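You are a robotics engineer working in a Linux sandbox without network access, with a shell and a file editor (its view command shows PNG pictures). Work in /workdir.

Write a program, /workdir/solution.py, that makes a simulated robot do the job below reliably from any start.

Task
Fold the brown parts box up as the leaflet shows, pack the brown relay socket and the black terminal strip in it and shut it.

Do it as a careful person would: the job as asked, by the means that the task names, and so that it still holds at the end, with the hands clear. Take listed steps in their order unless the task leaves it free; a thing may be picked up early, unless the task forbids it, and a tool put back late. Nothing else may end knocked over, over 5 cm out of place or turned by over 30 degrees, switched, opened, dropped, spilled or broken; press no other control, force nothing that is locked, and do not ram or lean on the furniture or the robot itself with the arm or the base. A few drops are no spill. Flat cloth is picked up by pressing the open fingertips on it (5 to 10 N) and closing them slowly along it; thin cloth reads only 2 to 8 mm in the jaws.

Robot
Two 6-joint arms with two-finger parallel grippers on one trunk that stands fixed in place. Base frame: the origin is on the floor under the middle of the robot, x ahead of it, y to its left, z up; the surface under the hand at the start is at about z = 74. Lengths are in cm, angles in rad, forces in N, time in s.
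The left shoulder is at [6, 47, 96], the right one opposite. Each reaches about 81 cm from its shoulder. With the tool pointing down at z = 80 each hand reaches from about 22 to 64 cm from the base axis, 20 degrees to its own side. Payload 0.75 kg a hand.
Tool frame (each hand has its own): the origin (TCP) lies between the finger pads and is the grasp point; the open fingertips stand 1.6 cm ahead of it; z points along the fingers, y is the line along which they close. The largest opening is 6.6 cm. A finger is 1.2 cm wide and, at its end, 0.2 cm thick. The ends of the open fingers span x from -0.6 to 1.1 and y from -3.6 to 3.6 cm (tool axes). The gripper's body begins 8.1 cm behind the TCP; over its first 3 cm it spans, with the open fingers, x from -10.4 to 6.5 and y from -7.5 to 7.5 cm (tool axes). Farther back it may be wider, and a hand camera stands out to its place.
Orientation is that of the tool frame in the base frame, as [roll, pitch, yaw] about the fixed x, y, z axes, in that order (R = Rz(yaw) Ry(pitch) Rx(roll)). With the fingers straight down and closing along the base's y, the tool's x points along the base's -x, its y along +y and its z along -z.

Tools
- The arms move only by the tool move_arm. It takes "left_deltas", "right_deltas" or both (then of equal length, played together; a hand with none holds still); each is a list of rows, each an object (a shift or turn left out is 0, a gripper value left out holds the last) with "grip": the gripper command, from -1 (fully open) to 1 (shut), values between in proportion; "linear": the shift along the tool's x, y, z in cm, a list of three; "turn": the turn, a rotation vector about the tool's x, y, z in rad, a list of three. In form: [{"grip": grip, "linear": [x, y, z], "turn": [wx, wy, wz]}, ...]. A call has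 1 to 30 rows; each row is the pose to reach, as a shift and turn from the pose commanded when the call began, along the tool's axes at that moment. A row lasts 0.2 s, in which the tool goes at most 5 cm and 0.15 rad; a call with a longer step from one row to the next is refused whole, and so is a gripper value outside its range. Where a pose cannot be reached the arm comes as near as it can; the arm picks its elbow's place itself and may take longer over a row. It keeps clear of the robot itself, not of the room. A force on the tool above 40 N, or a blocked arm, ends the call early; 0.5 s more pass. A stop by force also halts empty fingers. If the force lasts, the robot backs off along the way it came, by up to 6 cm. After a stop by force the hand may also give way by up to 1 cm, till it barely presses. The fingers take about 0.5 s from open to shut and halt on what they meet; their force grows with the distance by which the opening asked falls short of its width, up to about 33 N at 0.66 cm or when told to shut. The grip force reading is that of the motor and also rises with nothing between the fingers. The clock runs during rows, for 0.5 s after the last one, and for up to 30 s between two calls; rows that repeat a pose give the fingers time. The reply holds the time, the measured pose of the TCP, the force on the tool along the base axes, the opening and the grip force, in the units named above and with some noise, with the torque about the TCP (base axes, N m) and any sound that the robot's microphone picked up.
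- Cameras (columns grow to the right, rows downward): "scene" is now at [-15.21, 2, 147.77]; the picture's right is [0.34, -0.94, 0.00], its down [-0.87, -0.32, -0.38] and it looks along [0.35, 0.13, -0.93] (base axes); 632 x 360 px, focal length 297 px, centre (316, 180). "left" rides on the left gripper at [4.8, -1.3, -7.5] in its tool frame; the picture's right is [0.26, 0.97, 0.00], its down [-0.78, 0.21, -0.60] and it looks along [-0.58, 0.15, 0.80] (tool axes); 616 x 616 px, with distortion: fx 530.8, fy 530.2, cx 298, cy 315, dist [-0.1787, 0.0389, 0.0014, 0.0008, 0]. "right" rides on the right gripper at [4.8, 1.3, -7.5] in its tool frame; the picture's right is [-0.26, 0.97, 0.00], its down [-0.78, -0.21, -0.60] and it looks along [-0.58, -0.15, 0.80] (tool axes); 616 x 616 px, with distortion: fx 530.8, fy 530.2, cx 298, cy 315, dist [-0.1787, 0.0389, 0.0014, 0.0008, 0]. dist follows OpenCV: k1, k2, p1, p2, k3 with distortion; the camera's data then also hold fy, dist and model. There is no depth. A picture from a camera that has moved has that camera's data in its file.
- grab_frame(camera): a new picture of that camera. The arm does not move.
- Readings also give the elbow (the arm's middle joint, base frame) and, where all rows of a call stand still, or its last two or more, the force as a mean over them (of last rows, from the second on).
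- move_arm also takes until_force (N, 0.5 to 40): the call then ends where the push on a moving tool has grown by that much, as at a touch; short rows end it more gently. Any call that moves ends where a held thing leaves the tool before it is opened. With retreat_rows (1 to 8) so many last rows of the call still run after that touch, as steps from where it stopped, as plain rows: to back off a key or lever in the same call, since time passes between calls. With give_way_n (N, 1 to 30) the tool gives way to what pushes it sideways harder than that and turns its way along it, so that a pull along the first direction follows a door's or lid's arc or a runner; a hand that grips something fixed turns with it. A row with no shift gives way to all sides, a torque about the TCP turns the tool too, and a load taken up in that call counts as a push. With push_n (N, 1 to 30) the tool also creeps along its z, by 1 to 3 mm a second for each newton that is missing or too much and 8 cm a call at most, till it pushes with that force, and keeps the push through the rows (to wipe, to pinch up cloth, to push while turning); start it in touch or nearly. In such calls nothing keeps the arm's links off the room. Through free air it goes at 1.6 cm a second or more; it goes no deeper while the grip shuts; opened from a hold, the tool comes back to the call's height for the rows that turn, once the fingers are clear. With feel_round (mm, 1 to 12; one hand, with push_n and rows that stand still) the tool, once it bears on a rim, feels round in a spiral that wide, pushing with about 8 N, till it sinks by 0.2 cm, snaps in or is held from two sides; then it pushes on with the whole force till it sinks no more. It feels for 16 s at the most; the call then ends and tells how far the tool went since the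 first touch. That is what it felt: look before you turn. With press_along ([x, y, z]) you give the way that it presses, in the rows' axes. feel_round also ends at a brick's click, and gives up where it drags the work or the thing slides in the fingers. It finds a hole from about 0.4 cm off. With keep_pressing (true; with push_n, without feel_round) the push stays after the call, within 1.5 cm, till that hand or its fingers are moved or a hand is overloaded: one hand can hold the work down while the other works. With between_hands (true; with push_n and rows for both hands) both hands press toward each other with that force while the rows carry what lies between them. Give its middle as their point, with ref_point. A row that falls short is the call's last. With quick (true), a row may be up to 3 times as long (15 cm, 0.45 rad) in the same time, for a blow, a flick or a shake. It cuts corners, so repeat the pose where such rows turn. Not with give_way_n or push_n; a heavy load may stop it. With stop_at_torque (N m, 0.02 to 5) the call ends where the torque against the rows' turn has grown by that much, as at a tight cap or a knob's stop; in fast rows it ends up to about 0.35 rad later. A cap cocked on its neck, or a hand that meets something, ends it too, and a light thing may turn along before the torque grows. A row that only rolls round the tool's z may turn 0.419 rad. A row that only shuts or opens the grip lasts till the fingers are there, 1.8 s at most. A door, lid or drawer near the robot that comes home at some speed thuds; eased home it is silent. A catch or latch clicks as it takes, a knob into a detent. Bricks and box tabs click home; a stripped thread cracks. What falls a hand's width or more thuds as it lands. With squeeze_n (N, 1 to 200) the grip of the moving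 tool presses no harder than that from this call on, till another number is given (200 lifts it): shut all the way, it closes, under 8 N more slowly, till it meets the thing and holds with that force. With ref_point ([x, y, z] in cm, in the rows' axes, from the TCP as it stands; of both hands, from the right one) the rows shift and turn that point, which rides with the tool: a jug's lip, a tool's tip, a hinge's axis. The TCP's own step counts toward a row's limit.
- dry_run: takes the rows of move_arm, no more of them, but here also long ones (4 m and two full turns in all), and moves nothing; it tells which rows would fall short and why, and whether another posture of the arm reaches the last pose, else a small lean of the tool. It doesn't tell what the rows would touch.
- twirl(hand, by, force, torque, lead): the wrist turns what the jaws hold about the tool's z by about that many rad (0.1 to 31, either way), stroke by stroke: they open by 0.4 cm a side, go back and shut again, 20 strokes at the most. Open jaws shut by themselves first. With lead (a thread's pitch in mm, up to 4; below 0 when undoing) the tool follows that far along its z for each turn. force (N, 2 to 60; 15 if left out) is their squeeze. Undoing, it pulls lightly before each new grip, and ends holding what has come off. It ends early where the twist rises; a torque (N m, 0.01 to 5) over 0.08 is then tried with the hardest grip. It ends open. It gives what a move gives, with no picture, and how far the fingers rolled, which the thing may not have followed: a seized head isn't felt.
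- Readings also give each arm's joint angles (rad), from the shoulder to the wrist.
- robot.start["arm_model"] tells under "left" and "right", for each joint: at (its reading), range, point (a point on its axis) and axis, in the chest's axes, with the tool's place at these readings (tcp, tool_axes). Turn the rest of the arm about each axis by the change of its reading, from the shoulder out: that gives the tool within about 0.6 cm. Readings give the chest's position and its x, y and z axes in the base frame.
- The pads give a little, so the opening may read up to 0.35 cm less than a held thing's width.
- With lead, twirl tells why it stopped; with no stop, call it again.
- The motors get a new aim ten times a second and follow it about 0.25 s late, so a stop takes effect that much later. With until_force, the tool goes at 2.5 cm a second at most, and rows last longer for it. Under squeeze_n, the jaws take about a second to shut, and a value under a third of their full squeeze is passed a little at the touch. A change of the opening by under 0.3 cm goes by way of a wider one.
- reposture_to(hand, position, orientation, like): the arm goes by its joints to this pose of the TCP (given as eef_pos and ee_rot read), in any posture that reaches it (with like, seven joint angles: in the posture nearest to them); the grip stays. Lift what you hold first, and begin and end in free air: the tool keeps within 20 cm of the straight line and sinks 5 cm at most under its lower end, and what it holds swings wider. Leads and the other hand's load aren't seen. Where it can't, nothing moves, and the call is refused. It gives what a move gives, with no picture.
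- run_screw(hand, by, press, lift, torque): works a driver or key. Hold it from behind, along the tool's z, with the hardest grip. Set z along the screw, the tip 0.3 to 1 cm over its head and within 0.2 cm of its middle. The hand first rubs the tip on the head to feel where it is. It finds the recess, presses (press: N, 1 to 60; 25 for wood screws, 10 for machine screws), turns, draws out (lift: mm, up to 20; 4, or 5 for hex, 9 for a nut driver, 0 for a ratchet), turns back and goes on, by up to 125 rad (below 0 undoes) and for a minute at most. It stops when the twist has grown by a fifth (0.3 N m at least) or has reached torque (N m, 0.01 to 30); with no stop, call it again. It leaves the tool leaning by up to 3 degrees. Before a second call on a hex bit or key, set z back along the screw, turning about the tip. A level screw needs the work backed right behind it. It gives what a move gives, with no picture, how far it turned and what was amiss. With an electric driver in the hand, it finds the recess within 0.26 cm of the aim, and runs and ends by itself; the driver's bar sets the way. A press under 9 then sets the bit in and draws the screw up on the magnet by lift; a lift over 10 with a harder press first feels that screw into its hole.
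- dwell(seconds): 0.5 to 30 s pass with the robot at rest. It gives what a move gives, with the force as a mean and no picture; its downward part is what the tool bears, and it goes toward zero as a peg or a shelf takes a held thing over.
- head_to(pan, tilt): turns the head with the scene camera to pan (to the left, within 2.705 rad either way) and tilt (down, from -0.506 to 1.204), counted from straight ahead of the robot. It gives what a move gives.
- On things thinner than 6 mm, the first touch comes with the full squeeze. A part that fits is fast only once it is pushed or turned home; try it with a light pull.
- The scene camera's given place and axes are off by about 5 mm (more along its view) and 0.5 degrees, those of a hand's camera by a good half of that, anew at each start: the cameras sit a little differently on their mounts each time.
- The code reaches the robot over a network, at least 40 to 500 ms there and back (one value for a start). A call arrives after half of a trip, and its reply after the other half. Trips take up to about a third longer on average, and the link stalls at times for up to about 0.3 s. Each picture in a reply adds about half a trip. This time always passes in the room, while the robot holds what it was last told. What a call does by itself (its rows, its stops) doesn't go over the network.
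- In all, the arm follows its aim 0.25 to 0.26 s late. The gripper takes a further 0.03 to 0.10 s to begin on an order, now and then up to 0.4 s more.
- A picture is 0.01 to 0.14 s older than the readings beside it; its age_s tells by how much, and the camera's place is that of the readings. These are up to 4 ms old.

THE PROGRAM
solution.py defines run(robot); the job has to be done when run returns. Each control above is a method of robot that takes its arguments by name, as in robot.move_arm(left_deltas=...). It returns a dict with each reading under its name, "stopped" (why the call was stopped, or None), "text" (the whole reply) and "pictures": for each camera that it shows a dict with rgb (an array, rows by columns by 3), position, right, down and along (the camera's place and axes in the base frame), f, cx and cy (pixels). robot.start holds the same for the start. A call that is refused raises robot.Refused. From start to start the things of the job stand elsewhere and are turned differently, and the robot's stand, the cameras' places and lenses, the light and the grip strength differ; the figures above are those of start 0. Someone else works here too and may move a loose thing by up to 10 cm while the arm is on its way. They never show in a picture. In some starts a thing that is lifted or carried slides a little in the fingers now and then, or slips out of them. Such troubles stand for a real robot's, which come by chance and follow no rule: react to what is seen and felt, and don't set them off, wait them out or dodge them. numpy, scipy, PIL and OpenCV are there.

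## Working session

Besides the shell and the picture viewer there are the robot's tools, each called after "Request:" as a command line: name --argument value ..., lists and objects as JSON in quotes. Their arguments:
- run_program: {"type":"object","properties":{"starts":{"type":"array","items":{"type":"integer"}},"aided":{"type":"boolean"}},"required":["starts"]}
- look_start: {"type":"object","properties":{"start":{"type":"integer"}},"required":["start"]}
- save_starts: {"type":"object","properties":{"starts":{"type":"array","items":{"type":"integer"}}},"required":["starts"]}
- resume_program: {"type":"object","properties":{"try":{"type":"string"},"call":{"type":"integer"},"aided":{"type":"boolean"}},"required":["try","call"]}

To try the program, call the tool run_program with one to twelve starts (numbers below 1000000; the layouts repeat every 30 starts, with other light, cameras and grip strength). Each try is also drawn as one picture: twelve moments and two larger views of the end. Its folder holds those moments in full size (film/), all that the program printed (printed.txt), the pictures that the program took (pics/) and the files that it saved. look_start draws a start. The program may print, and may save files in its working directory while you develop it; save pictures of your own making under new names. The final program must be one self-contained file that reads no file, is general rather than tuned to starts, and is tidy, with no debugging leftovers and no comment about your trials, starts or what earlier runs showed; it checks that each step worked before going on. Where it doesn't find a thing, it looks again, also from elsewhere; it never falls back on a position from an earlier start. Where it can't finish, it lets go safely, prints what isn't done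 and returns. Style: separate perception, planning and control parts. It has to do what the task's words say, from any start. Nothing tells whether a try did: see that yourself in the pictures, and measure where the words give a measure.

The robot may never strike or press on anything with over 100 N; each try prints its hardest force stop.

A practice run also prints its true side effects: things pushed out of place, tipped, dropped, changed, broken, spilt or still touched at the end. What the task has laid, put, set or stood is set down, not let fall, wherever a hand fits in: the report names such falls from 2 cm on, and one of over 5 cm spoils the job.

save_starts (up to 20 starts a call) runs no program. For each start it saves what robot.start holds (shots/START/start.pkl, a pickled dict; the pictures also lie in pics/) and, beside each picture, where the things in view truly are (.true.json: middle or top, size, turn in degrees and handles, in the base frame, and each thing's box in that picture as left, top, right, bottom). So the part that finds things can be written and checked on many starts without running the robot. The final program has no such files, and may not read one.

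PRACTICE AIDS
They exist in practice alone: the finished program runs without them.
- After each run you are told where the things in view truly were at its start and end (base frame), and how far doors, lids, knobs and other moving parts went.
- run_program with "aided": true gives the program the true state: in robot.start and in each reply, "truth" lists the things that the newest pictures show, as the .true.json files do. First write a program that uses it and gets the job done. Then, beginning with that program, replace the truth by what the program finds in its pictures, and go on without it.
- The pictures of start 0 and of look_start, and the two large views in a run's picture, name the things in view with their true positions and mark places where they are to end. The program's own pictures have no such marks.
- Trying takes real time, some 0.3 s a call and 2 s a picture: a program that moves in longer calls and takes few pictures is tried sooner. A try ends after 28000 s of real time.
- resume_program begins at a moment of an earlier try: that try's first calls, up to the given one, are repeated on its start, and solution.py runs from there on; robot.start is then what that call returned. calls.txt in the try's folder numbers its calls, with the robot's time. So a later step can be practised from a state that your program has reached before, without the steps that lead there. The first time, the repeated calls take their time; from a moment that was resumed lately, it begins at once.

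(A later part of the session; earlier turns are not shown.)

Request:
run_program --starts '[34,47,48,41,40,35,36,49]' --aided true

```text
start 34: the program ran to its end; ended at 899 s after 385 calls; force stops 0; side effects: none; picture: runs/065_start34/film.png
truly, at the start (base frame, cm): brown parts box middle [31.4, -14.9, 74.1], turned 161.0 degrees; brown relay socket middle [31.9, 19.6, 75.9], turned 52.0 degrees; brown parts box inside top [31.4, -15.1, 74.3], turned 161.0 degrees; black terminal strip middle [39.3, 12.2, 75.9], turned 127.0 degrees; order board middle [35.9, 15.8, 74.5], turned 47.0 degrees; brown parts box inner wall middle [36.9, 0.7, 74.1], turned to -0.0 degrees (shut 90.0, open 0.0); brown parts box wall top middle [35.9, -2.1, 74.1], turned to -0.0 degrees (shut 90.0, open 0.0); brown parts box front wall middle [34.8, -5.0, 74.1], turned to -0.0 degrees (shut 90.0, open 0.0); brown parts box right front ear middle [23.5, -1.3, 74.1], turned to -0.0 degrees (shut 90.0, open 0.0); brown parts box left side middle [42.7, -18.8, 74.1], turned to -0.0 degrees (shut 90.0, open 0.0); brown parts box left back ear middle [39.3, -28.5, 74.1], turned to 0.0 degrees (shut 90.0, open 0.0); brown parts box back wall middle [28.0, -24.7, 74.1], turned to -0.0 degrees (shut 90.0, open 0.0); brown parts box left front ear middle [46.0, -9.1, 74.1], turned to -0.0 degrees (shut 90.0, open 0.0); box leaflet middle [61.9, -18.3, 87.3], turned -91.0 degrees; brown parts box left lid wing middle [34.8, -38.0, 74.1], turned to 0.0 degrees (shut 90.0, open 0.0); brown parts box lid middle [24.7, -34.1, 74.1], turned to -0.0 degrees (shut 90.0, open 0.0)
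truly, at the end (base frame, cm): brown parts box middle [35.2, -9.6, 74.2], turned 179.0 degrees; brown relay socket middle [31.9, 19.6, 75.9], turned 52.0 degrees; brown parts box inside top [35.2, -9.8, 74.3], turned 179.0 degrees; black terminal strip middle [39.3, 12.2, 75.9], turned 127.0 degrees; brown parts box lid flap middle [34.7, -32.1, 90.1], turned to -21.4 degrees (shut 90.0, open 0.0); brown parts box right lid wing middle [26.2, -24.3, 84.6], turned to 92.0 degrees (shut 90.0, open 0.0); brown parts box lid middle [34.8, -26.0, 83.1], turned to 20.1 degrees (shut 90.0, open 0.0); brown parts box left lid wing middle [43.4, -24.7, 84.6], turned to 93.1 degrees (shut 90.0, open 0.0); brown parts box back wall middle [35.0, -19.6, 75.7], turned to 34.3 degrees (shut 90.0, open 0.0); brown parts box right back ear middle [28.8, -16.9, 76.9], turned to 88.9 degrees (shut 90.0, open 0.0); order board middle [35.9, 15.8, 74.5], turned 47.0 degrees; folded blue t-shirt middle [40.1, 74.9, 76.9], turned -179.0 degrees; brown parts box left back ear middle [41.2, -17.1, 76.8], turned to 89.6 degrees (shut 90.0, open 0.0); folded blue t-shirt middle [40.6, 74.3, 74.9], turned 179.0 degrees; brown parts box right side middle [26.0, -9.4, 76.9], turned to 90.2 degrees (shut 90.0, open 0.0)
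truly, parts that move: brown parts box inner wall turns from 90 (shut) to 0 (open) degrees: -0 at the start, -0 to 109.7 on the way, 84.9 at the end; brown parts box wall top turns from 90 (shut) to 0 (open) degrees: -0 at the start, -0.1 to 97.7 on the way, 95 at the end; brown parts box front wall turns from 90 (shut) to 0 (open) degrees: -0 at the start, -1.3 to 90.6 on the way, 89.5 at the end; brown parts box right front ear turns from 90 (shut) to 0 (open) degrees: -0 at the start, -69.1 to 148.2 on the way, 89.6 at the end; brown parts box left side turns from 90 (shut) to 0 (open) degrees: -0 at the start, -0 to 159.3 on the way, 91.1 at the end; brown parts box left back ear turns from 90 (shut) to 0 (open) degrees: 0 at the start, -65 to 152.7 on the way, 89.6 at the end; brown parts box back wall turns from 90 (shut) to 0 (open) degrees: -0 at the start, -0.4 to 44.6 on the way, 34.3 at the end; brown parts box left front ear turns from 90 (shut) to 0 (open) degrees: -0 at the start, -73 to 156.4 on the way, 89.6 at the end

start 47: the program ran to its end; ended at 934 s after 405 calls; force stops 0; side effects: none; picture: runs/065_start47/film.png
truly, at the start (base frame, cm): brown parts box middle [35.2, -3.7, 74.1], turned 157.0 degrees; brown relay socket middle [42.6, 35.9, 75.9], turned -13.0 degrees; brown parts box inside top [35.1, -3.8, 74.3], turned 157.0 degrees; black terminal strip middle [39.2, 26.1, 75.9], turned 62.0 degrees; brown parts box back wall middle [31.1, -13.3, 74.1], turned to -0.0 degrees (shut 90.0, open 0.0); brown parts box left side middle [46.2, -8.4, 74.1], turned to -0.0 degrees (shut 90.0, open 0.0); brown parts box front wall middle [39.3, 5.9, 74.1], turned to -0.0 degrees (shut 90.0, open 0.0); brown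 parts box right side middle [24.2, 1.0, 74.1], turned to -0.0 degrees (shut 90.0, open 0.0); brown parts box left back ear middle [42.1, -17.8, 74.1], turned to 0.0 degrees (shut 90.0, open 0.0); brown parts box wall top middle [40.5, 8.8, 74.1], turned to -0.0 degrees (shut 90.0, open 0.0); brown parts box left front ear middle [50.2, 1.1, 74.1], turned to -0.0 degrees (shut 90.0, open 0.0); brown parts box right front ear middle [28.3, 10.4, 74.1], turned to -0.0 degrees (shut 90.0, open 0.0); brown parts box inner wall middle [41.7, 11.5, 74.1], turned to -0.0 degrees (shut 90.0, open 0.0); brown parts box lid middle [27.2, -22.4, 74.1], turned to -0.0 degrees (shut 90.0, open 0.0); order board middle [41.0, 30.7, 74.5], turned -18.0 degrees; brown parts box left lid wing middle [37.0, -26.9, 74.1], turned to 0.0 degrees (shut 90.0, open 0.0)
truly, at the end (base frame, cm): brown parts box middle [35.2, -9.5, 74.2], turned 179.0 degrees; brown relay socket middle [42.6, 35.9, 75.9], turned -13.0 degrees; brown parts box inside top [35.2, -9.6, 74.3], turned 179.0 degrees; black terminal strip middle [39.2, 26.1, 75.9], turned 62.0 degrees; brown parts box lid flap middle [34.7, -30.7, 91.1], turned to -21.0 degrees (shut 90.0, open 0.0); brown parts box right lid wing middle [26.3, -23.4, 84.9], turned to 92.0 degrees (shut 90.0, open 0.0); brown parts box lid middle [34.9, -25.2, 83.5], turned to 23.8 degrees (shut 90.0, open 0.0); brown parts box left lid wing middle [43.5, -23.8, 84.9], turned to 92.0 degrees (shut 90.0, open 0.0); order board middle [41.0, 30.7, 74.5], turned -18.0 degrees; brown parts box back wall middle [35.0, -19.4, 75.8], turned to 35.7 degrees (shut 90.0, open 0.0); brown parts box right back ear middle [28.8, -16.7, 76.9], turned to 88.5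 degrees (shut 90.0, open 0.0); brown parts box left back ear middle [41.2, -17.0, 76.9], turned to 88.9 degrees (shut 90.0, open 0.0); brown parts box right side middle [26.0, -9.3, 76.9], turned to 90.2 degrees (shut 90.0, open 0.0)
truly, parts that move: brown parts box back wall turns from 90 (shut) to 0 (open) degrees: -0 at the start, -1.6 to 46.3 on the way, 35.7 at the end; brown parts box left side turns from 90 (shut) to 0 (open) degrees: -0 at the start, -0 to 158.3 on the way, 89.8 at the end; brown parts box front wall turns from 90 (shut) to 0 (open) degrees: -0 at the start, -2 to 90.5 on the way, 89.5 at the end; brown parts box right side turns from 90 (shut) to 0 (open) degrees: -0 at the start, -0 to 158.8 on the way, 90.2 at the end; brown parts box left back ear turns from 90 (shut) to 0 (open) degrees: 0 at the start, -64.9 to 150 on the way, 88.9 at the end; brown parts box wall top turns from 90 (shut) to 0 (open) degrees: -0 at the start, -0.2 to 97.7 on the way, 94.9 at the end; brown parts box left front ear turns from 90 (shut) to 0 (open) degrees: -0 at the start, -69.8 to 156.5 on the way, 89.6 at the end; brown parts box right front ear turns from 90 (shut) to 0 (open) degrees: -0 at the start, -71.4 to 149.2 on the way, 89.6 at the end

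start 48: the program ran to its end; ended at 881 s after 367 calls; force stops 0; side effects: none; picture: runs/065_start48/film.png
truly, at the start (base frame, cm): brown parts box middle [29.1, -6.0, 74.1], turned -147.0 degrees; brown relay socket middle [35.1, 24.2, 75.9], turned 98.0 degrees; brown parts box inside top [29.2, -6.1, 74.3], turned -147.0 degrees; black terminal strip middle [45.5, 24.6, 75.9], turned 173.0 degrees; order board middle [40.6, 24.6, 74.5], turned 93.0 degrees; brown parts box left front ear middle [33.6, 9.1, 74.1], turned to -0.0 degrees (shut 90.0, open 0.0); brown parts box front wall middle [23.5, 2.8, 74.1], turned to -0.0 degrees (shut 90.0, open 0.0); brown parts box back wall middle [34.7, -14.7, 74.1], turned to -0.0 degrees (shut 90.0, open 0.0); brown parts box left side middle [39.1, 0.5, 74.1], turned to -0.0 degrees (shut 90.0, open 0.0); brown parts box right side middle [19.0, -12.4, 74.1], turned to -0.0 degrees (shut 90.0, open 0.0); brown parts box wall top middle [21.8, 5.4, 74.1], turned to -0.0 degrees (shut 90.0, open 0.0); brown parts box right back ear middle [24.6, -21.0, 74.1], turned to 0.0 degrees (shut 90.0, open 0.0); brown parts box left back ear middle [44.6, -8.2, 74.1], turned to 0.0 degrees (shut 90.0, open 0.0); brown parts box inner wall middle [20.2, 8.0, 74.1], turned to -0.0 degrees (shut 90.0, open 0.0); brown parts box lid middle [40.0, -23.1, 74.1], turned to 0.0 degrees (shut 90.0, open 0.0); brown parts box right lid wing middle [31.1, -29.2, 74.1], turned to 0.0 degrees (shut 90.0, open 0.0)
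truly, at the end (base frame, cm): brown parts box middle [35.0, -9.7, 74.2], turned 177.0 degrees; brown relay socket middle [35.1, 24.2, 75.9], turned 98.0 degrees; brown parts box inside top [35.0, -9.8, 74.3], turned 177.0 degrees; black terminal strip middle [45.5, 24.6, 75.9], turned 173.0 degrees; brown parts box lid flap middle [33.7, -30.9, 91.0], turned to -21.7 degrees (shut 90.0, open 0.0); brown parts box right lid wing middle [25.5, -23.3, 84.9], turned to 91.5 degrees (shut 90.0, open 0.0); brown parts box lid middle [34.0, -25.4, 83.5], turned to 23.6 degrees (shut 90.0, open 0.0); brown parts box left lid wing middle [42.7, -24.3, 84.9], turned to 93.0 degrees (shut 90.0, open 0.0); order board middle [40.6, 24.6, 74.5], turned 93.0 degrees; brown parts box back wall middle [34.4, -19.5, 75.8], turned to 35.6 degrees (shut 90.0, open 0.0); brown parts box right back ear middle [28.3, -16.6, 76.9], turned to 89.7 degrees (shut 90.0, open 0.0); brown parts box left back ear middle [40.7, -17.3, 76.9], turned to 89.8 degrees (shut 90.0, open 0.0); brown parts box right side middle [25.8, -9.1, 76.9], turned to 89.9 degrees (shut 90.0, open 0.0)
truly, parts that move: brown parts box left front ear turns from 90 (shut) to 0 (open) degrees: -0 at the start, -71.3 to 153.8 on the way, 89.6 at the end; brown parts box front wall turns from 90 (shut) to 0 (open) degrees: -0 at the start, -0.9 to 90.5 on the way, 89.5 at the end; brown parts box back wall turns from 90 (shut) to 0 (open) degrees: -0 at the start, -1.7 to 45.8 on the way, 35.6 at the end; brown parts box left side turns from 90 (shut) to 0 (open) degrees: -0 at the start, -0 to 158.8 on the way, 90.4 at the end; brown parts box right side turns from 90 (shut) to 0 (open) degrees: -0 at the start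, -0 to 158.4 on the way, 89.9 at the end; brown parts box wall top turns from 90 (shut) to 0 (open) degrees: -0 at the start, -0.2 to 97.5 on the way, 95 at the end; brown parts box right back ear turns from 90 (shut) to 0 (open) degrees: 0 at the start, -64.7 to 151.4 on the way, 89.7 at the end; brown parts box left back ear turns from 90 (shut) to 0 (open) degrees: 0 at the start, -66 to 152.7 on the way, 89.8 at the end

start 41: the program ran to its end; ended at 922 s after 432 calls; force stops 0; side effects: none; picture: runs/065_start41/film.png
truly, at the start (base frame, cm): brown parts box middle [36.5, -2.8, 74.1], turned 162.0 degrees; brown relay socket middle [51.0, 26.8, 75.9], turned -92.0 degrees; brown parts box inside top [36.5, -3.0, 74.3], turned 162.0 degrees; black terminal strip middle [40.6, 28.4, 75.9], turned -17.0 degrees; brown parts box back wall middle [33.2, -12.7, 74.1], turned to -0.0 degrees (shut 90.0, open 0.0); brown parts box right back ear middle [22.0, -8.8, 74.1], turned to 0.0 degrees (shut 90.0, open 0.0); brown parts box right side middle [25.2, 0.9, 74.1], turned to -0.0 degrees (shut 90.0, open 0.0); brown parts box left back ear middle [44.6, -16.3, 74.1], turned to 0.0 degrees (shut 90.0, open 0.0); brown parts box left side middle [47.8, -6.6, 74.1], turned to -0.0 degrees (shut 90.0, open 0.0); brown parts box lid middle [30.1, -22.1, 74.1], turned to 0.0 degrees (shut 90.0, open 0.0); brown parts box front wall middle [39.8, 7.1, 74.1], turned to -0.0 degrees (shut 90.0, open 0.0); brown parts box right lid wing middle [19.8, -19.0, 74.1], turned to 0.0 degrees (shut 90.0, open 0.0); brown parts box left lid wing middle [40.3, -25.8, 74.1], turned to 0.0 degrees (shut 90.0, open 0.0); brown parts box wall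 top middle [40.8, 10.0, 74.1], turned to -0.0 degrees (shut 90.0, open 0.0); brown parts box right front ear middle [28.5, 10.7, 74.1], turned to -0.0 degrees (shut 90.0, open 0.0); order board middle [45.5, 27.5, 74.5], turned -97.0 degrees
truly, at the end (base frame, cm): brown parts box middle [35.1, -9.9, 74.2], turned 179.0 degrees; brown relay socket middle [51.0, 26.8, 75.9], turned -92.0 degrees; brown parts box inside top [35.1, -10.1, 74.3], turned 179.0 degrees; black terminal strip middle [40.6, 28.4, 75.9], turned -17.0 degrees; brown parts box lid flap middle [34.8, -30.9, 91.3], turned to -21.7 degrees (shut 90.0, open 0.0); brown parts box right lid wing middle [26.2, -23.8, 85.0], turned to 90.5 degrees (shut 90.0, open 0.0); brown parts box lid middle [34.9, -25.5, 83.6], turned to 24.1 degrees (shut 90.0, open 0.0); brown parts box left lid wing middle [43.9, -24.0, 84.9], turned to 82.4 degrees (shut 90.0, open 0.0); order board middle [45.5, 27.5, 74.5], turned -97.0 degrees; brown parts box back wall middle [35.0, -19.8, 75.8], turned to 36.2 degrees (shut 90.0, open 0.0); brown parts box right back ear middle [28.8, -17.2, 76.9], turned to 89.7 degrees (shut 90.0, open 0.0); brown parts box left back ear middle [41.1, -17.3, 76.8], turned to 89.7 degrees (shut 90.0, open 0.0); brown parts box right side middle [25.9, -9.8, 76.9], turned to 90.0 degrees (shut 90.0, open 0.0)
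truly, parts that move: brown parts box back wall turns from 90 (shut) to 0 (open) degrees: -0 at the start, -1.9 to 47 on the way, 36.2 at the end; brown parts box right back ear turns from 90 (shut) to 0 (open) degrees: 0 at the start, -62.8 to 153.9 on the way, 89.7 at the end; brown parts box right side turns from 90 (shut) to 0 (open) degrees: -0 at the start, -0 to 159 on the way, 90 at the end; brown parts box left back ear turns from 90 (shut) to 0 (open) degrees: 0 at the start, -67 to 153.9 on the way, 89.7 at the end; brown parts box left side turns from 90 (shut) to 0 (open) degrees: -0 at the start, -0 to 158.9 on the way, 91.1 at the end; brown parts box lid turns from 90 (shut) to 0 (open) degrees: 0 at the start, -0.4 to 58.7 on the way, 24.1 at the end; brown parts box front wall turns from 90 (shut) to 0 (open) degrees: -0 at the start, -2 to 90.5 on the way, 89.5 at the end; brown parts box right lid wing turns from 90 (shut) to 0 (open) degrees: 0 at the start, 0 to 152.8 on the way, 90.5 at the end

start 40: the program ran to its end; ended at 861 s after 406 calls; force stops 0; side effects: none; picture: runs/065_start40/film.png
truly, at the start (base frame, cm): brown parts box middle [34.9, 1.8, 74.1], turned 165.0 degrees; brown relay socket middle [41.7, 29.0, 75.9], turned 106.0 degrees; brown parts box inside top [34.9, 1.7, 74.3], turned 165.0 degrees; black terminal strip middle [52.0, 30.7, 75.9], turned -179.0 degrees; brown parts box right side middle [23.4, 4.8, 74.1], turned to -0.0 degrees (shut 90.0, open 0.0); brown parts box back wall middle [32.3, -8.3, 74.1], turned to -0.0 degrees (shut 90.0, open 0.0); brown parts box right back ear middle [20.8, -5.1, 74.1], turned to 0.0 degrees (shut 90.0, open 0.0); brown parts box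 front wall middle [37.5, 11.9, 74.1], turned to -0.0 degrees (shut 90.0, open 0.0); brown parts box right front ear middle [26.0, 14.8, 74.1], turned to -0.0 degrees (shut 90.0, open 0.0); brown parts box lid middle [29.8, -17.8, 74.1], turned to 0.0 degrees (shut 90.0, open 0.0); brown parts box right lid wing middle [19.3, -15.5, 74.1], turned to 0.0 degrees (shut 90.0, open 0.0); brown parts box left side middle [46.5, -1.1, 74.1], turned to -0.0 degrees (shut 90.0, open 0.0); brown parts box wall top middle [38.3, 14.9, 74.1], turned to -0.0 degrees (shut 90.0, open 0.0); brown parts box left back ear middle [43.9, -11.1, 74.1], turned to 0.0 degrees (shut 90.0, open 0.0); brown parts box inner wall middle [39.1, 17.9, 74.1], turned to -0.0 degrees (shut 90.0, open 0.0); brown parts box left front ear middle [49.0, 8.8, 74.1], turned to -0.0 degrees (shut 90.0, open 0.0)
truly, at the end (base frame, cm): brown parts box middle [29.1, -13.2, 74.1], turned -162.0 degrees; brown relay socket middle [41.7, 29.0, 75.9], turned 106.0 degrees; brown parts box inside top [29.1, -13.3, 74.3], turned -162.0 degrees; black terminal strip middle [52.0, 30.7, 75.9], turned -179.0 degrees; brown parts box lid flap middle [36.2, -34.7, 89.9], turned to -20.3 degrees (shut 90.0, open 0.0); brown parts box right lid wing middle [25.6, -30.2, 84.4], turned to 91.5 degrees (shut 90.0, open 0.0); brown parts box lid middle [34.3, -28.9, 82.9], turned to 20.3 degrees (shut 90.0, open 0.0); brown parts box left lid wing middle [42.1, -24.7, 84.4], turned to 89.1 degrees (shut 90.0, open 0.0); brown parts box right back ear middle [25.5, -22.1, 76.9], turned to 89.1 degrees (shut 90.0, open 0.0); brown parts box back wall middle [32.2, -22.6, 75.7], turned to 33.2 degrees (shut 90.0, open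 0.0); order board middle [47.1, 30.0, 74.5], turned 101.0 degrees; brown parts box left back ear middle [37.3, -18.2, 76.9], turned to 88.7 degrees (shut 90.0, open 0.0); brown parts box right side middle [20.4, -16.0, 76.9], turned to 90.0 degrees (shut 90.0, open 0.0)
truly, parts that move: brown parts box right side turns from 90 (shut) to 0 (open) degrees: -0 at the start, -0 to 157.1 on the way, 90 at the end; brown parts box back wall turns from 90 (shut) to 0 (open) degrees: -0 at the start, -1.6 to 46.5 on the way, 33.2 at the end; brown parts box right back ear turns from 90 (shut) to 0 (open) degrees: 0 at the start, -34.3 to 151.5 on the way, 89.1 at the end; brown parts box front wall turns from 90 (shut) to 0 (open) degrees: -0 at the start, -2.3 to 90.9 on the way, 89.5 at the end; brown parts box right front ear turns from 90 (shut) to 0 (open) degrees: -0 at the start, -66.1 to 147.8 on the way, 89.6 at the end; brown parts box lid turns from 90 (shut) to 0 (open) degrees: 0 at the start, -0.4 to 57.9 on the way, 20.3 at the end; brown parts box right lid wing turns from 90 (shut) to 0 (open) degrees: 0 at the start, -0.8 to 154 on the way, 91.5 at the end; brown parts box left side turns from 90 (shut) to 0 (open) degrees: -0 at the start, -0 to 158.3 on the way, 90.1 at the end
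folding a wing: it is out of reach

start 35: the program ran to its end; ended at 873 s after 350 calls; force stops 0; side effects: none; picture: runs/065_start35/film.png
truly, at the start (base frame, cm): brown parts box middle [40.6, -14.4, 74.1], turned -149.0 degrees; brown relay socket middle [42.6, 21.6, 75.9], turned -143.0 degrees; brown parts box inside top [40.7, -14.5, 74.3], turned -149.0 degrees; black terminal strip middle [37.3, 30.6, 75.9], turned -68.0 degrees; brown parts box wall top middle [33.7, -2.7, 74.1], turned to -0.0 degrees (shut 90.0, open 0.0); brown parts box inner wall middle [32.2, -0.1, 74.1], turned to -0.0 degrees (shut 90.0, open 0.0); brown parts box front wall middle [35.3, -5.4, 74.1], turned to -0.0 degrees (shut 90.0, open 0.0); brown parts box right front ear middle [25.1, -11.6, 74.1], turned to -0.0 degrees (shut 90.0, open 0.0); brown parts box right side middle [30.3, -20.4, 74.1], turned to -0.0 degrees (shut 90.0, open 0.0); brown parts box left front ear middle [45.6, 0.5, 74.1], turned to -0.0 degrees (shut 90.0, open 0.0); order board middle [39.6, 26.3, 74.5], turned -148.0 degrees; brown parts box left side middle [50.9, -8.3, 74.1], turned to -0.0 degrees (shut 90.0, open 0.0); brown parts box back wall middle [45.9, -23.3, 74.1], turned to -0.0 degrees (shut 90.0, open 0.0); brown parts box right back ear middle [35.6, -29.3, 74.1], turned to 0.0 degrees (shut 90.0, open 0.0); brown parts box left back ear middle [56.1, -17.1, 74.1], turned to 0.0 degrees (shut 90.0, open 0.0); brown parts box lid middle [51.0, -31.9, 74.1], turned to 0.0 degrees (shut 90.0, open 0.0)
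truly, at the end (base frame, cm): brown parts box middle [34.3, -9.7, 74.2], turned 178.0 degrees; brown relay socket middle [42.6, 21.6, 75.9], turned -143.0 degrees; brown parts box inside top [34.3, -9.9, 74.3], turned 178.0 degrees; black terminal strip middle [37.3, 30.6, 75.9], turned -68.0 degrees; brown parts box lid flap middle [33.7, -30.5, 91.4], turned to -21.4 degrees (shut 90.0, open 0.0); brown parts box right lid wing middle [25.2, -23.3, 85.0], turned to 91.0 degrees (shut 90.0, open 0.0); brown parts box lid middle [33.8, -25.3, 83.7], turned to 24.5 degrees (shut 90.0, open 0.0); brown parts box left lid wing middle [43.0, -23.9, 85.0], turned to 79.4 degrees (shut 90.0, open 0.0); order board middle [39.6, 26.3, 74.5], turned -148.0 degrees; brown parts box back wall middle [34.0, -19.6, 75.8], turned to 36.3 degrees (shut 90.0, open 0.0); brown parts box right back ear middle [27.9, -16.8, 76.9], turned to 89.7 degrees (shut 90.0, open 0.0); brown parts box left back ear middle [40.2, -17.2, 76.8], turned to 89.8 degrees (shut 90.0, open 0.0); brown parts box right side middle [25.2, -9.4, 76.9], turned to 90.1 degrees (shut 90.0, open 0.0)
truly, parts that move: brown parts box wall top turns from 90 (shut) to 0 (open) degrees: -0 at the start, -0.1 to 96.9 on the way, 95 at the end; brown parts box inner wall turns from 90 (shut) to 0 (open) degrees: -0 at the start, -0 to 109.3 on the way, 84.2 at the end; brown parts box front wall turns from 90 (shut) to 0 (open) degrees: -0 at the start, -1.7 to 90.6 on the way, 89.5 at the end; brown parts box right front ear turns from 90 (shut) to 0 (open) degrees: -0 at the start, -68.4 to 148.6 on the way, 89.6 at the end; brown parts box right side turns from 90 (shut) to 0 (open) degrees: -0 at the start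, -0 to 157.9 on the way, 90.1 at the end; brown parts box left front ear turns from 90 (shut) to 0 (open) degrees: -0 at the start, -71.1 to 154.4 on the way, 89.6 at the end; brown parts box left side turns from 90 (shut) to 0 (open) degrees: -0 at the start, -0 to 158.7 on the way, 91.1 at the end; brown parts box back wall turns from 90 (shut) to 0 (open) degrees: -0 at the start, -1.7 to 46.5 on the way, 36.3 at the end

start 36: the program ran to its end; ended at 917 s after 359 calls; force stops 0; side effects: none; picture: runs/065_start36/film.png
truly, at the start (base frame, cm): brown parts box middle [43.2, -24.5, 74.1], turned -165.0 degrees; brown relay socket middle [39.6, 6.3, 75.9], turned 136.0 degrees; brown parts box inside top [43.3, -24.6, 74.3], turned -165.0 degrees; black terminal strip middle [47.7, 12.9, 75.9], turned -149.0 degrees; order board middle [43.8, 9.9, 74.5], turned 131.0 degrees; brown parts box inner wall middle [38.9, -8.5, 74.1], turned to -0.0 degrees (shut 90.0, open 0.0); brown parts box wall top middle [39.7, -11.4, 74.1], turned to -0.0 degrees (shut 90.0, open 0.0); brown parts box right side middle [31.7, -27.6, 74.1], turned to -0.0 degrees (shut 90.0, open 0.0); brown parts box front wall middle [40.5, -14.4, 74.1], turned to -0.0 degrees (shut 90.0, open 0.0); brown parts box right front ear middle [29.1, -17.7, 74.1], turned to -0.0 degrees (shut 90.0, open 0.0); brown parts box right back ear middle [34.4, -37.5, 74.1], turned to 0.0 degrees (shut 90.0, open 0.0); brown parts box left front ear middle [52.0, -11.4, 74.1], turned to -0.0 degrees (shut 90.0, open 0.0); brown parts box back wall middle [46.0, -34.5, 74.1], turned to -0.0 degrees (shut 90.0, open 0.0); brown parts box left side middle [54.7, -21.3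, 74.1], turned to -0.0 degrees (shut 90.0, open 0.0); brown parts box left back ear middle [57.4, -31.2, 74.1], turned to 0.0 degrees (shut 90.0, open 0.0); brown parts box right lid wing middle [38.2, -47.2, 74.1], turned to 0.0 degrees (shut 90.0, open 0.0)
truly, at the end (base frame, cm): brown parts box middle [34.9, -12.3, 74.2], turned 179.0 degrees; brown relay socket middle [39.6, 6.3, 75.9], turned 136.0 degrees; brown parts box inside top [34.9, -12.5, 74.3], turned 179.0 degrees; black terminal strip middle [47.7, 12.9, 75.9], turned -149.0 degrees; brown parts box lid flap middle [34.4, -33.1, 91.4], turned to -21.6 degrees (shut 90.0, open 0.0); brown parts box right lid wing middle [25.9, -26.0, 85.0], turned to 91.3 degrees (shut 90.0, open 0.0); brown parts box lid middle [34.5, -27.9, 83.7], turned to 24.2 degrees (shut 90.0, open 0.0); brown parts box left lid wing middle [43.8, -26.5, 85.0], turned to 75.4 degrees (shut 90.0, open 0.0); brown parts box back wall middle [34.6, -22.2, 75.8], turned to 36.7 degrees (shut 90.0, open 0.0); brown parts box right back ear middle [28.5, -19.5, 76.9], turned to 89.8 degrees (shut 90.0, open 0.0); brown parts box left back ear middle [40.9, -19.8, 76.8], turned to 89.8 degrees (shut 90.0, open 0.0); folded blue t-shirt middle [45.1, 69.9, 76.9], turned -179.0 degrees; folded blue t-shirt middle [45.6, 69.3, 74.9], turned 179.0 degrees; brown parts box right side middle [25.7, -12.1, 76.9], turned to 89.9 degrees (shut 90.0, open 0.0)
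truly, parts that move: brown parts box inner wall turns from 90 (shut) to 0 (open) degrees: -0 at the start, -0 to 110 on the way, 84.7 at the end; brown parts box wall top turns from 90 (shut) to 0 (open) degrees: -0 at the start, -0.1 to 97.8 on the way, 95 at the end; brown parts box right side turns from 90 (shut) to 0 (open) degrees: -0 at the start, -0 to 159.6 on the way, 89.9 at the end; brown parts box front wall turns from 90 (shut) to 0 (open) degrees: -0 at the start, -0.4 to 90.5 on the way, 89.5 at the end; brown parts box right front ear turns from 90 (shut) to 0 (open) degrees: -0 at the start, -68.2 to 148 on the way, 89.6 at the end; brown parts box right back ear turns from 90 (shut) to 0 (open) degrees: 0 at the start, -64.8 to 153.6 on the way, 89.8 at the end; brown parts box left front ear turns from 90 (shut) to 0 (open) degrees: -0 at the start, -72.7 to 153.6 on the way, 89.6 at the end; brown parts box back wall turns from 90 (shut) to 0 (open) degrees: -0 at the start, -1.3 to 46 on the way, 36.7 at the end

start 49: the program ran to its end; ended at 872 s after 356 calls; force stops 0; side effects: none; picture: runs/065_start49/film.png
truly, at the start (base frame, cm): brown parts box middle [34.8, -11.6, 74.1], turned -160.0 degrees; brown relay socket middle [49.2, 21.8, 75.9], turned -56.0 degrees; brown parts box inside top [34.8, -11.8, 74.3], turned -160.0 degrees; black terminal strip middle [39.9, 17.0, 75.9], turned 19.0 degrees; brown parts box left side middle [46.0, -7.6, 74.1], turned to -0.0 degrees (shut 90.0, open 0.0); brown parts box back wall middle [38.3, -21.5, 74.1], turned to -0.0 degrees (shut 90.0, open 0.0); brown parts box left back ear middle [49.4, -17.3, 74.1], turned to 0.0 degrees (shut 90.0, open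 0.0); brown parts box front wall middle [31.3, -1.8, 74.1], turned to -0.0 degrees (shut 90.0, open 0.0); brown parts box left front ear middle [42.6, 2.0, 74.1], turned to -0.0 degrees (shut 90.0, open 0.0); brown parts box right side middle [23.6, -15.6, 74.1], turned to -0.0 degrees (shut 90.0, open 0.0); brown parts box wall top middle [30.2, 1.1, 74.1], turned to -0.0 degrees (shut 90.0, open 0.0); brown parts box lid middle [41.6, -30.8, 74.1], turned to 0.0 degrees (shut 90.0, open 0.0); brown parts box right back ear middle [27.0, -25.3, 74.1], turned to 0.0 degrees (shut 90.0, open 0.0); brown parts box left lid wing middle [51.9, -27.5, 74.1], turned to 0.0 degrees (shut 90.0, open 0.0); box leaflet middle [66.8, -14.7, 87.3], turned -93.0 degrees; brown parts box inner wall middle [29.2, 4.0, 74.1], turned to -0.0 degrees (shut 90.0, open 0.0)
truly, at the end (base frame, cm): brown parts box middle [35.3, -9.7, 74.2], turned 175.0 degrees; brown relay socket middle [49.2, 21.8, 75.9], turned -56.0 degrees; brown parts box inside top [35.3, -9.8, 74.3], turned 175.0 degrees; black terminal strip middle [39.9, 17.0, 75.9], turned 19.0 degrees; brown parts box lid flap middle [33.5, -30.1, 91.6], turned to -22.2 degrees (shut 90.0, open 0.0); brown parts box lid middle [33.9, -25.0, 83.8], turned to 24.5 degrees (shut 90.0, open 0.0); brown parts box right lid wing middle [25.5, -22.6, 85.1], turned to 91.7 degrees (shut 90.0, open 0.0); brown parts box left lid wing middle [43.1, -24.1, 85.1], turned to 79.9 degrees (shut 90.0, open 0.0); brown parts box back wall middle [34.4, -19.5, 75.8], turned to 37.4 degrees (shut 90.0, open 0.0); brown parts box right back ear middle [28.4, -16.4, 76.9], turned to 89.8 degrees (shut 90.0, open 0.0); brown parts box left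 back ear middle [40.8, -17.4, 76.8], turned to 91.7 degrees (shut 90.0, open 0.0); order board middle [44.4, 19.1, 74.5], turned -61.0 degrees; folded blue t-shirt middle [40.1, 79.9, 76.9], turned -179.0 degrees; brown parts box right side middle [26.2, -8.9, 76.9], turned to 90.2 degrees (shut 90.0, open 0.0)
truly, parts that move: brown parts box left side turns from 90 (shut) to 0 (open) degrees: -0 at the start, -0 to 158.8 on the way, 91.2 at the end; brown parts box back wall turns from 90 (shut) to 0 (open) degrees: -0 at the start, -0.7 to 47.6 on the way, 37.4 at the end; brown parts box left back ear turns from 90 (shut) to 0 (open) degrees: 0 at the start, -66.2 to 156.4 on the way, 91.7 at the end; brown parts box front wall turns from 90 (shut) to 0 (open) degrees: -0 at the start, -0.9 to 90.7 on the way, 89.5 at the end; brown parts box left front ear turns from 90 (shut) to 0 (open) degrees: -0 at the start, -71.5 to 152.2 on the way, 89.6 at the end; brown parts box right side turns from 90 (shut) to 0 (open) degrees: -0 at the start, -0 to 159.9 on the way, 90.2 at the end; brown parts box wall top turns from 90 (shut) to 0 (open) degrees: -0 at the start, -0.2 to 98 on the way, 94.9 at the end; brown parts box lid turns from 90 (shut) to 0 (open) degrees: 0 at the start, -0.3 to 59.2 on the way, 24.5 at the end
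```

```bash
cd /workdir && for s in 34 47 48 41 40 35 36 49; do echo "-- $s"; awk '/== 10 /{f=1} f' runs/065_start$s/log.txt | grep " W#\|^!!\|>>" | awk '/^!!|>>/{print; next} {if ($2=="held") printf "%s %s %s %s ->", $3,$4,$5,$7; else if ($2 ~ /^left/) print " ",$1,$2,$3,$4,$6; else printf " [%s %s %s %s]", $2,$4,$6,$7}' | cut -c1-260; done
```

```text
-- 34
f32.8 ba44.6 li25.4 wF154.7 ->  W#262 left-base ba44.6 li26.5 wF84.2
f32.6 ba44.6 li24.3 wF155.4 -> [147 li22.6 wF93.2 g0.72] [123 li22.6 wF93.2 g1.37] [115 li23.0 wF84.5 g2.45] [d1 li23.0 wF84.4 g2.45] [d3 li23.0 wF84.4 g2.45] [d6 li23.0 wF84.4 g2.45]  W#288 left-probe ba33.4 li23.0 wF84.4
  >>[294] swing<fold_wing stopped in row 3 (right hand): the held thing left the tool; the commanded pose is now the measured one
  >>[295] swing<fold_wing stopped (right hand): the held thing left the tool; the commanded pose is now the measured one
  >>[300] swing<fold_wing stopped in row 10 (right hand): the held thing left the tool; the commanded pose is now the measured one
  >>[301] swing<fold_wing stopped (right hand): the held thing left the tool; the commanded pose is now the measured one
  >>[302] swing<fold_wing stopped (right hand): the held thing left the tool; the commanded pose is now the measured one
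  >>[303] swing<fold_wing stopped (right hand): the held thing left the tool; the commanded pose is now the measured one
  >>[304] swing<fold_wing stopped (right hand): the held thing left the tool; the commanded pose is now the measured one
  >>[305] swing<fold_wing stopped (right hand): the held thing left the tool; the commanded pose is now the measured one
  >>[306] swing<fold_wing stopped (right hand): the held thing left the tool; the commanded pose is now the measured one
  >>[307] swing<fold_wing stopped in row 2 (right hand): the held thing left the tool; the commanded pose is now the measured one
  >>[308] swing<fold_wing stopped (right hand): the held thing left the tool; the commanded pose is now the measured one
  >>[309] swing<fold_wing stopped (right hand): the held thing left the tool; the commanded pose is now the measured one
  >>[310] swing<fold_wing stopped (right hand): the held thing left the tool; the commanded pose is now the measured one
  >>[311] swing<fold_wing stopped (right hand): the held thing left the tool; the commanded pose is now the measured one
  >>[312] swing<fold_wing stopped (right hand): the held thing left the tool; the commanded pose is now the measured one
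  >>[313] swing<fold_wing stopped (right hand): the held thing left the tool; the commanded pose is now the measured one
  >>[314] swing<fold_wing stopped in row 1 (right hand): the held thing left the tool; the commanded pose is now the measured one
  >>[315] swing<fold_wing stopped (right hand): the held thing left the tool; the commanded pose is now the measured one
  >>[316] swing<fold_wing stopped (right hand): the held thing left the tool; the commanded pose is now the measured one
  >>[317] swing<fold_wing stopped (right hand): the held thing left the tool; the commanded pose is now the measured one
f0.0 ba27.1 li22.1 wF93.1 ->  W#328 left-light0.2 ba27.1 li25.4 wF78.8
f33.3 ba34.4 li18.3 wF152.4 ->  W#337 left-openfirst ba34.4 li22.4 wF84.4
f32.8 ba31.8 li18.9 wF153.5 ->  W#347 left-shutback ba31.8 li22.5 wF93.2
f33.2 ba33.4 li17.2 wF152.6 ->  W#355 left-base ba33.4 li23.2 wF77.3
f9.1 ba38.8 li11.5 wF146.9 ->  W#377 left-light0.33 ba38.8 li19.9 wF93.2
-- 47
f33.2 ba42.8 li25.1 wF154.5 ->  W#300 left-base ba42.8 li26.2 wF83.8
f6.9 ba42.8 li20.9 wF147.3 ->  W#308 left-light0.33 ba42.8 li24.3 wF92.6
f32.9 ba42.8 li18.7 wF152.4 -> [147 li22.4 wF92.6 g0.91] [123 li22.7 wF89.2 g1.36] [115 li22.9 wF74.8 g2.48] [d1 li22.9 wF74.8 g2.48] [d3 li22.9 wF74.8 g2.48] [d6 li22.9 wF74.8 g2.48]  W#335 left-probe ba33.9 li22.9 wF74.8
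  >>[341] swing<fold_wing stopped in row 13 (right hand): the held thing left the tool; the commanded pose is now the measured one
  >>[342] swing<fold_wing stopped (right hand): the held thing left the tool; the commanded pose is now the measured one
  >>[343] swing<fold_wing stopped (right hand): the held thing left the tool; the commanded pose is now the measured one
f10.7 ba33.8 li19.2 wF149.2 ->  W#351 left-light0.2 ba33.8 li22.7 wF85.7
f33.1 ba33.8 li21.0 wF153.1 ->  W#363 left-openfirst ba33.8 li23.1 wF77.9
f33.2 ba34.0 li17.5 wF151.0 ->  W#389 left-shutback ba34.4 li22.3 wF92.6
f33.4 ba33.7 li18.6 wF152.5 ->  W#397 left-base ba33.7 li22.2 wF92.0
-- 48
f33.0 ba45.2 li25.0 wF154.7 ->  W#284 left-base ba45.2 li23.7 wF92.7
f33.1 ba45.2 li21.7 wF154.8 ->  W#292 left-base ba45.2 li23.7 wF80.4
f5.8 ba45.2 li20.3 wF146.4 ->  W#300 left-light0.33 ba45.2 li24.1 wF92.8
f33.1 ba32.3 li22.3 wF155.2 -> [147 li22.5 wF93.1 g0.81] [123 li22.5 wF91.6 g1.39] [115 li23.5 wF77.6 g2.55] [d1 li23.5 wF77.6 g2.57] [d3 li23.5 wF77.6 g2.57] [d6 li23.5 wF77.6 g2.57]  W#326 left-probe ba33.9 li23.5 wF77.6
  >>[330] swing<fold_wing stopped in row 13 (right hand): the held thing left the tool; the commanded pose is now the measured one
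  >>[331] swing<fold_wing stopped (right hand): the held thing left the tool; the commanded pose is now the measured one
  >>[332] swing<fold_wing stopped (right hand): the held thing left the tool; the commanded pose is now the measured one
f0.2 ba29.9 li21.9 wF93.0 ->  W#340 left-light0.2 ba29.9 li22.7 wF82.1
f33.6 ba32.2 li19.9 wF154.0 ->  W#349 left-openfirst ba32.2 li22.9 wF80.1
f33.5 ba31.2 li21.6 wF153.9 ->  W#359 left-shutback ba33.8 li22.3 wF93.1
-- 41
f33.0 ba38.0 li24.5 wF155.0 ->  W#273 left-base ba33.0 li23.7 wF92.9
f33.3 ba29.6 li25.8 wF155.2 -> [147 li22.4 wF93.0 g0.74] [123 li22.4 wF93.0 g1.4] [115 li22.7 wF84.7 g2.55] [d1 li22.7 wF84.5 g2.56] [d3 li22.7 wF84.5 g2.56] [d6 li22.7 wF84.5 g2.56]  W#300 left-probe ba32.5 li22.7 wF84.5
  >>[304] swing<fold_wing stopped in row 1 (right hand): the held thing left the tool; the commanded pose is now the measured one
  >>[305] swing<fold_wing stopped (right hand): the held thing left the tool; the commanded pose is now the measured one
  >>[306] swing<fold_wing stopped (right hand): the held thing left the tool; the commanded pose is now the measured one
  >>[307] swing<fold_wing stopped (right hand): the held thing left the tool; the commanded pose is now the measured one
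  >>[312] swing<fold_wing stopped in row 5 (right hand): the held thing left the tool; the commanded pose is now the measured one
  >>[313] swing<fold_wing stopped (right hand): the held thing left the tool; the commanded pose is now the measured one
  >>[318] swing<fold_wing stopped in row 5 (right hand): the held thing left the tool; the commanded pose is now the measured one
  >>[319] swing<fold_wing stopped (right hand): the held thing left the tool; the commanded pose is now the measured one
  >>[320] swing<fold_wing stopped (right hand): the held thing left the tool; the commanded pose is now the measured one
  >>[321] swing<fold_wing stopped (right hand): the held thing left the tool; the commanded pose is now the measured one
  >>[322] swing<fold_wing stopped (right hand): the held thing left the tool; the commanded pose is now the measured one
  >>[323] swing<fold_wing stopped (right hand): the held thing left the tool; the commanded pose is now the measured one
  >>[324] swing<fold_wing stopped (right hand): the held thing left the tool; the commanded pose is now the measured one
  >>[325] swing<fold_wing stopped in row 2 (right hand): the held thing left the tool; the commanded pose is now the measured one
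  >>[326] swing<fold_wing stopped (right hand): the held thing left the tool; the commanded pose is now the measured one
  >>[327] swing<fold_wing stopped (right hand): the held thing left the tool; the commanded pose is now the measured one
  >>[328] swing<fold_wing stopped (right hand): the held thing left the tool; the commanded pose is now the measured one
  >>[329] swing<fold_wing stopped (right hand): the held thing left the tool; the commanded pose is now the measured one
  >>[330] swing<fold_wing stopped (right hand): the held thing left the tool; the commanded pose is now the measured one
  >>[331] swing<fold_wing stopped (right hand): the held thing left the tool; the commanded pose is now the measured one
  >>[332] swing<fold_wing stopped in row 1 (right hand): the held thing left the tool; the commanded pose is now the measured one
  >>[333] swing<fold_wing stopped (right hand): the held thing left the tool; the commanded pose is now the measured one
  >>[334] swing<fold_wing stopped (right hand): the held thing left the tool; the commanded pose is now the measured one
  >>[335] swing<fold_wing stopped (right hand): the held thing left the tool; the commanded pose is now the measured one
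  >>[336] swing<fold_wing stopped (right hand): the held thing left the tool; the commanded pose is now the measured one
  >>[337] swing<fold_wing stopped (right hand): the held thing left the tool; the commanded pose is now the measured one
  >>[338] swing<fold_wing stopped (right hand): the held thing left the tool; the commanded pose is now the measured one
  >>[339] swing<fold_wing stopped in row 1 (right hand): the held thing left the tool; the commanded pose is now the measured one
  >>[340] swing<fold_wing stopped (right hand): the held thing left the tool; the commanded pose is now the measured one
  >>[341] swing<fold_wing stopped (right hand): the held thing left the tool; the commanded pose is now the measured one
  >>[342] swing<fold_wing stopped (right hand): the held thing left the tool; the commanded pose is now the measured one
  >>[343] swing<fold_wing stopped (right hand): the held thing left the tool; the commanded pose is now the measured one
  >>[348] swing<fold_wing stopped in row 1 (right hand): the held thing left the tool; the commanded pose is now the measured one
  >>[349] swing<fold_wing stopped (right hand): the held thing left the tool; the commanded pose is now the measured one
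  >>[350] swing<fold_wing stopped (right hand): the held thing left the tool; the commanded pose is now the measured one
  >>[351] swing<fold_wing stopped (right hand): the held thing left the tool; the commanded pose is now the measured one
  >>[352] swing<fold_wing stopped (right hand): the held thing left the tool; the commanded pose is now the measured one
  >>[353] swing<fold_wing stopped (right hand): the held thing left the tool; the commanded pose is now the measured one
  >>[354] swing<fold_wing stopped (right hand): the held thing left the tool; the commanded pose is now the measured one
  >>[355] swing<fold_wing stopped in row 1 (right hand): the held thing left the tool; the commanded pose is now the measured one
  >>[356] swing<fold_wing stopped (right hand): the held thing left the tool; the commanded pose is now the measured one
  >>[357] swing<fold_wing stopped (right hand): the held thing left the tool; the commanded pose is now the measured one
f8.3 ba34.4 li16.6 wF145.7 ->  W#368 left-light0.2 ba32.4 li22.3 wF93.0
f33.4 ba32.8 li19.1 wF152.0 ->  W#392 left-openfirst ba32.8 li22.6 wF84.1
f33.2 ba29.0 li25.3 wF155.3 ->  W#404 left-shutback ba32.6 li25.5 wF93.1
f32.9 ba30.9 li25.0 wF155.0 ->  W#414 left-base ba30.9 li23.4 wF81.6
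f6.5 ba31.5 li21.9 wF147.6 ->  W#424 left-light0.33 ba31.5 li23.1 wF82.4
-- 40
f32.7 ba37.8 li21.5 wF154.2 ->  W#295 left-base ba32.9 li22.2 wF92.4
f33.3 ba32.5 li20.5 wF154.8 ->  W#305 left-shutback ba33.8 li28.5 wF92.8
f32.9 ba34.9 li22.0 wF153.0 ->  W#313 left-base ba34.1 li23.2 wF80.8
f13.5 ba39.0 li11.4 wF144.8 ->  W#335 left-light0.33 ba32.8 li25.3 wF92.8
f32.8 ba34.7 li18.6 wF153.4 -> [147 li18.5 wF92.9 g0.75] [123 li18.5 wF90.2 g1.36] [115 li19.1 wF80.2 g2.5] [d1 li19.1 wF80.1 g2.5] [d3 li19.1 wF80.1 g2.5] [d6 li19.1 wF80.1 g2.5]  W#360 left-probe ba33.5 li19.1 wF80.1
  >>[363] swing<fold_wing stopped in row 2 (right hand): the held thing left the tool; the commanded pose is now the measured one
  >>[368] swing<fold_wing stopped in row 4 (right hand): the held thing left the tool; the commanded pose is now the measured one
  >>[372] swing<fold_wing stopped in row 11 (right hand): the held thing left the tool; the commanded pose is now the measured one
  >>[373] swing<fold_wing stopped (right hand): the held thing left the tool; the commanded pose is now the measured one
  >>[377] swing<fold_wing stopped in row 2 (right hand): the held thing left the tool; the commanded pose is now the measured one
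  >>[378] swing<fold_wing stopped (right hand): the held thing left the tool; the commanded pose is now the measured one
  >>[379] swing<fold_wing stopped (right hand): the held thing left the tool; the commanded pose is now the measured one
  >>[380] swing<fold_wing stopped (right hand): the held thing left the tool; the commanded pose is now the measured one
  >>[382] swing<fold_wing stopped (right hand): the held thing left the tool; the commanded pose is now the measured one
  >>[383] swing<fold_wing stopped (right hand): the held thing left the tool; the commanded pose is now the measured one
  >>[384] swing<fold_wing stopped in row 1 (right hand): the held thing left the tool; the commanded pose is now the measured one
  >>[385] swing<fold_wing stopped (right hand): the held thing left the tool; the commanded pose is now the measured one
  >>[386] swing<fold_wing stopped (right hand): the held thing left the tool; the commanded pose is now the measured one
  >>[387] swing<fold_wing stopped (right hand): the held thing left the tool; the commanded pose is now the measured one
  >>[388] swing<fold_wing stopped (right hand): the held thing left the tool; the commanded pose is now the measured one
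f0.0 ba31.6 li20.4 wF92.8 ->  W#398 left-light0.2 ba33.2 li20.3 wF89.1
!! folding a wing: it is out of reach
-- 35
f32.9 ba45.6 li24.8 wF154.7 ->  W#260 left-base ba45.6 li24.3 wF92.7
  >>[264] swing<fold_wing stopped in row 10 (right hand): the held thing left the tool; the commanded pose is now the measured one
  >>[265] swing<fold_wing stopped (right hand): the held thing left the tool; the commanded pose is now the measured one
  >>[266] swing<fold_wing stopped (right hand): the held thing left the tool; the commanded pose is now the measured one
  >>[267] swing<fold_wing stopped (right hand): the held thing left the tool; the commanded pose is now the measured one
  >>[268] swing<fold_wing stopped (right hand): the held thing left the tool; the commanded pose is now the measured one
  >>[269] swing<fold_wing stopped (right hand): the held thing left the tool; the commanded pose is now the measured one
  >>[270] swing<fold_wing stopped (right hand): the held thing left the tool; the commanded pose is now the measured one
  >>[271] swing<fold_wing stopped in row 2 (right hand): the held thing left the tool; the commanded pose is now the measured one
  >>[272] swing<fold_wing stopped (right hand): the held thing left the tool; the commanded pose is now the measured one
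f0.1 ba45.6 li22.3 wF92.7 ->  W#282 left-light0.2 ba45.6 li23.6 wF80.0
f32.6 ba45.6 li20.4 wF153.7 ->  W#291 left-openfirst ba45.6 li23.4 wF79.8
f33.3 ba45.6 li19.0 wF153.5 ->  W#301 left-shutback ba45.6 li23.4 wF92.7
f33.3 ba45.6 li20.5 wF153.7 ->  W#309 left-base ba45.6 li24.1 wF80.8
f4.6 ba45.6 li21.2 wF147.7 ->  W#317 left-light0.33 ba45.6 li23.1 wF86.2
f33.2 ba45.6 li20.2 wF154.2 -> [147 li23.1 wF92.7 g0.88] [123 li23.1 wF92.7 g1.34] [115 li23.3 wF79.4 g2.44] [d1 li23.3 wF79.4 g2.45] [d3 li23.3 wF79.4 g2.45] [d6 li23.3 wF79.4 g2.45]  W#342 left-probe ba33.5 li23.3 wF79.4
-- 36
f32.5 ba44.8 li22.4 wF155.0 ->  W#271 left-base ba44.8 li22.4 wF92.9
f33.0 ba32.2 li20.0 wF154.0 ->  W#280 left-openfirst ba32.2 li22.4 wF78.2
f33.1 ba32.2 li18.3 wF153.0 ->  W#290 left-shutback ba32.2 li22.7 wF92.9
f32.9 ba32.2 li19.9 wF153.3 ->  W#298 left-base ba32.2 li23.4 wF79.3
f6.1 ba32.2 li20.2 wF146.7 ->  W#306 left-light0.33 ba32.2 li22.8 wF79.3
f33.5 ba32.2 li19.5 wF153.1 -> [147 li22.8 wF93.3 g0.7] [123 li23.0 wF89.6 g1.41] [115 li23.3 wF75.6 g2.46] [d1 li23.3 wF75.5 g2.47] [d3 li23.3 wF75.5 g2.47] [d6 li23.3 wF75.5 g2.47]  W#331 left-probe ba33.7 li23.3 wF75.5
f9.1 ba35.6 li16.8 wF149.7 ->  W#351 left-light0.2 ba35.6 li23.1 wF75.4
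-- 49
f33.2 ba38.9 li22.8 wF153.5 ->  W#268 left-base ba32.9 li23.9 wF92.0
f33.1 ba33.3 li20.3 wF153.8 -> [147 li22.7 wF92.2 g0.89] [123 li22.7 wF91.5 g1.44] [115 li23.0 wF78.7 g2.53] [d1 li23.0 wF78.6 g2.53] [d3 li23.0 wF78.6 g2.53] [d6 li23.0 wF78.6 g2.53]  W#293 left-probe ba34.0 li23.0 wF78.6
f9.1 ba34.4 li18.8 wF149.8 ->  W#301 left-light0.2 ba34.4 li23.3 wF78.8
f32.9 ba36.7 li15.1 wF150.4 ->  W#322 left-openfirst ba36.7 li22.8 wF77.6
f32.9 ba33.4 li21.0 wF154.4 ->  W#332 left-shutback ba35.0 li22.5 wF92.6
f33.5 ba33.7 li20.4 wF154.3 ->  W#340 left-base ba33.7 li22.9 wF83.4
f6.0 ba31.8 li19.9 wF147.1 ->  W#348 left-light0.33 ba31.8 li22.9 wF79.9
```

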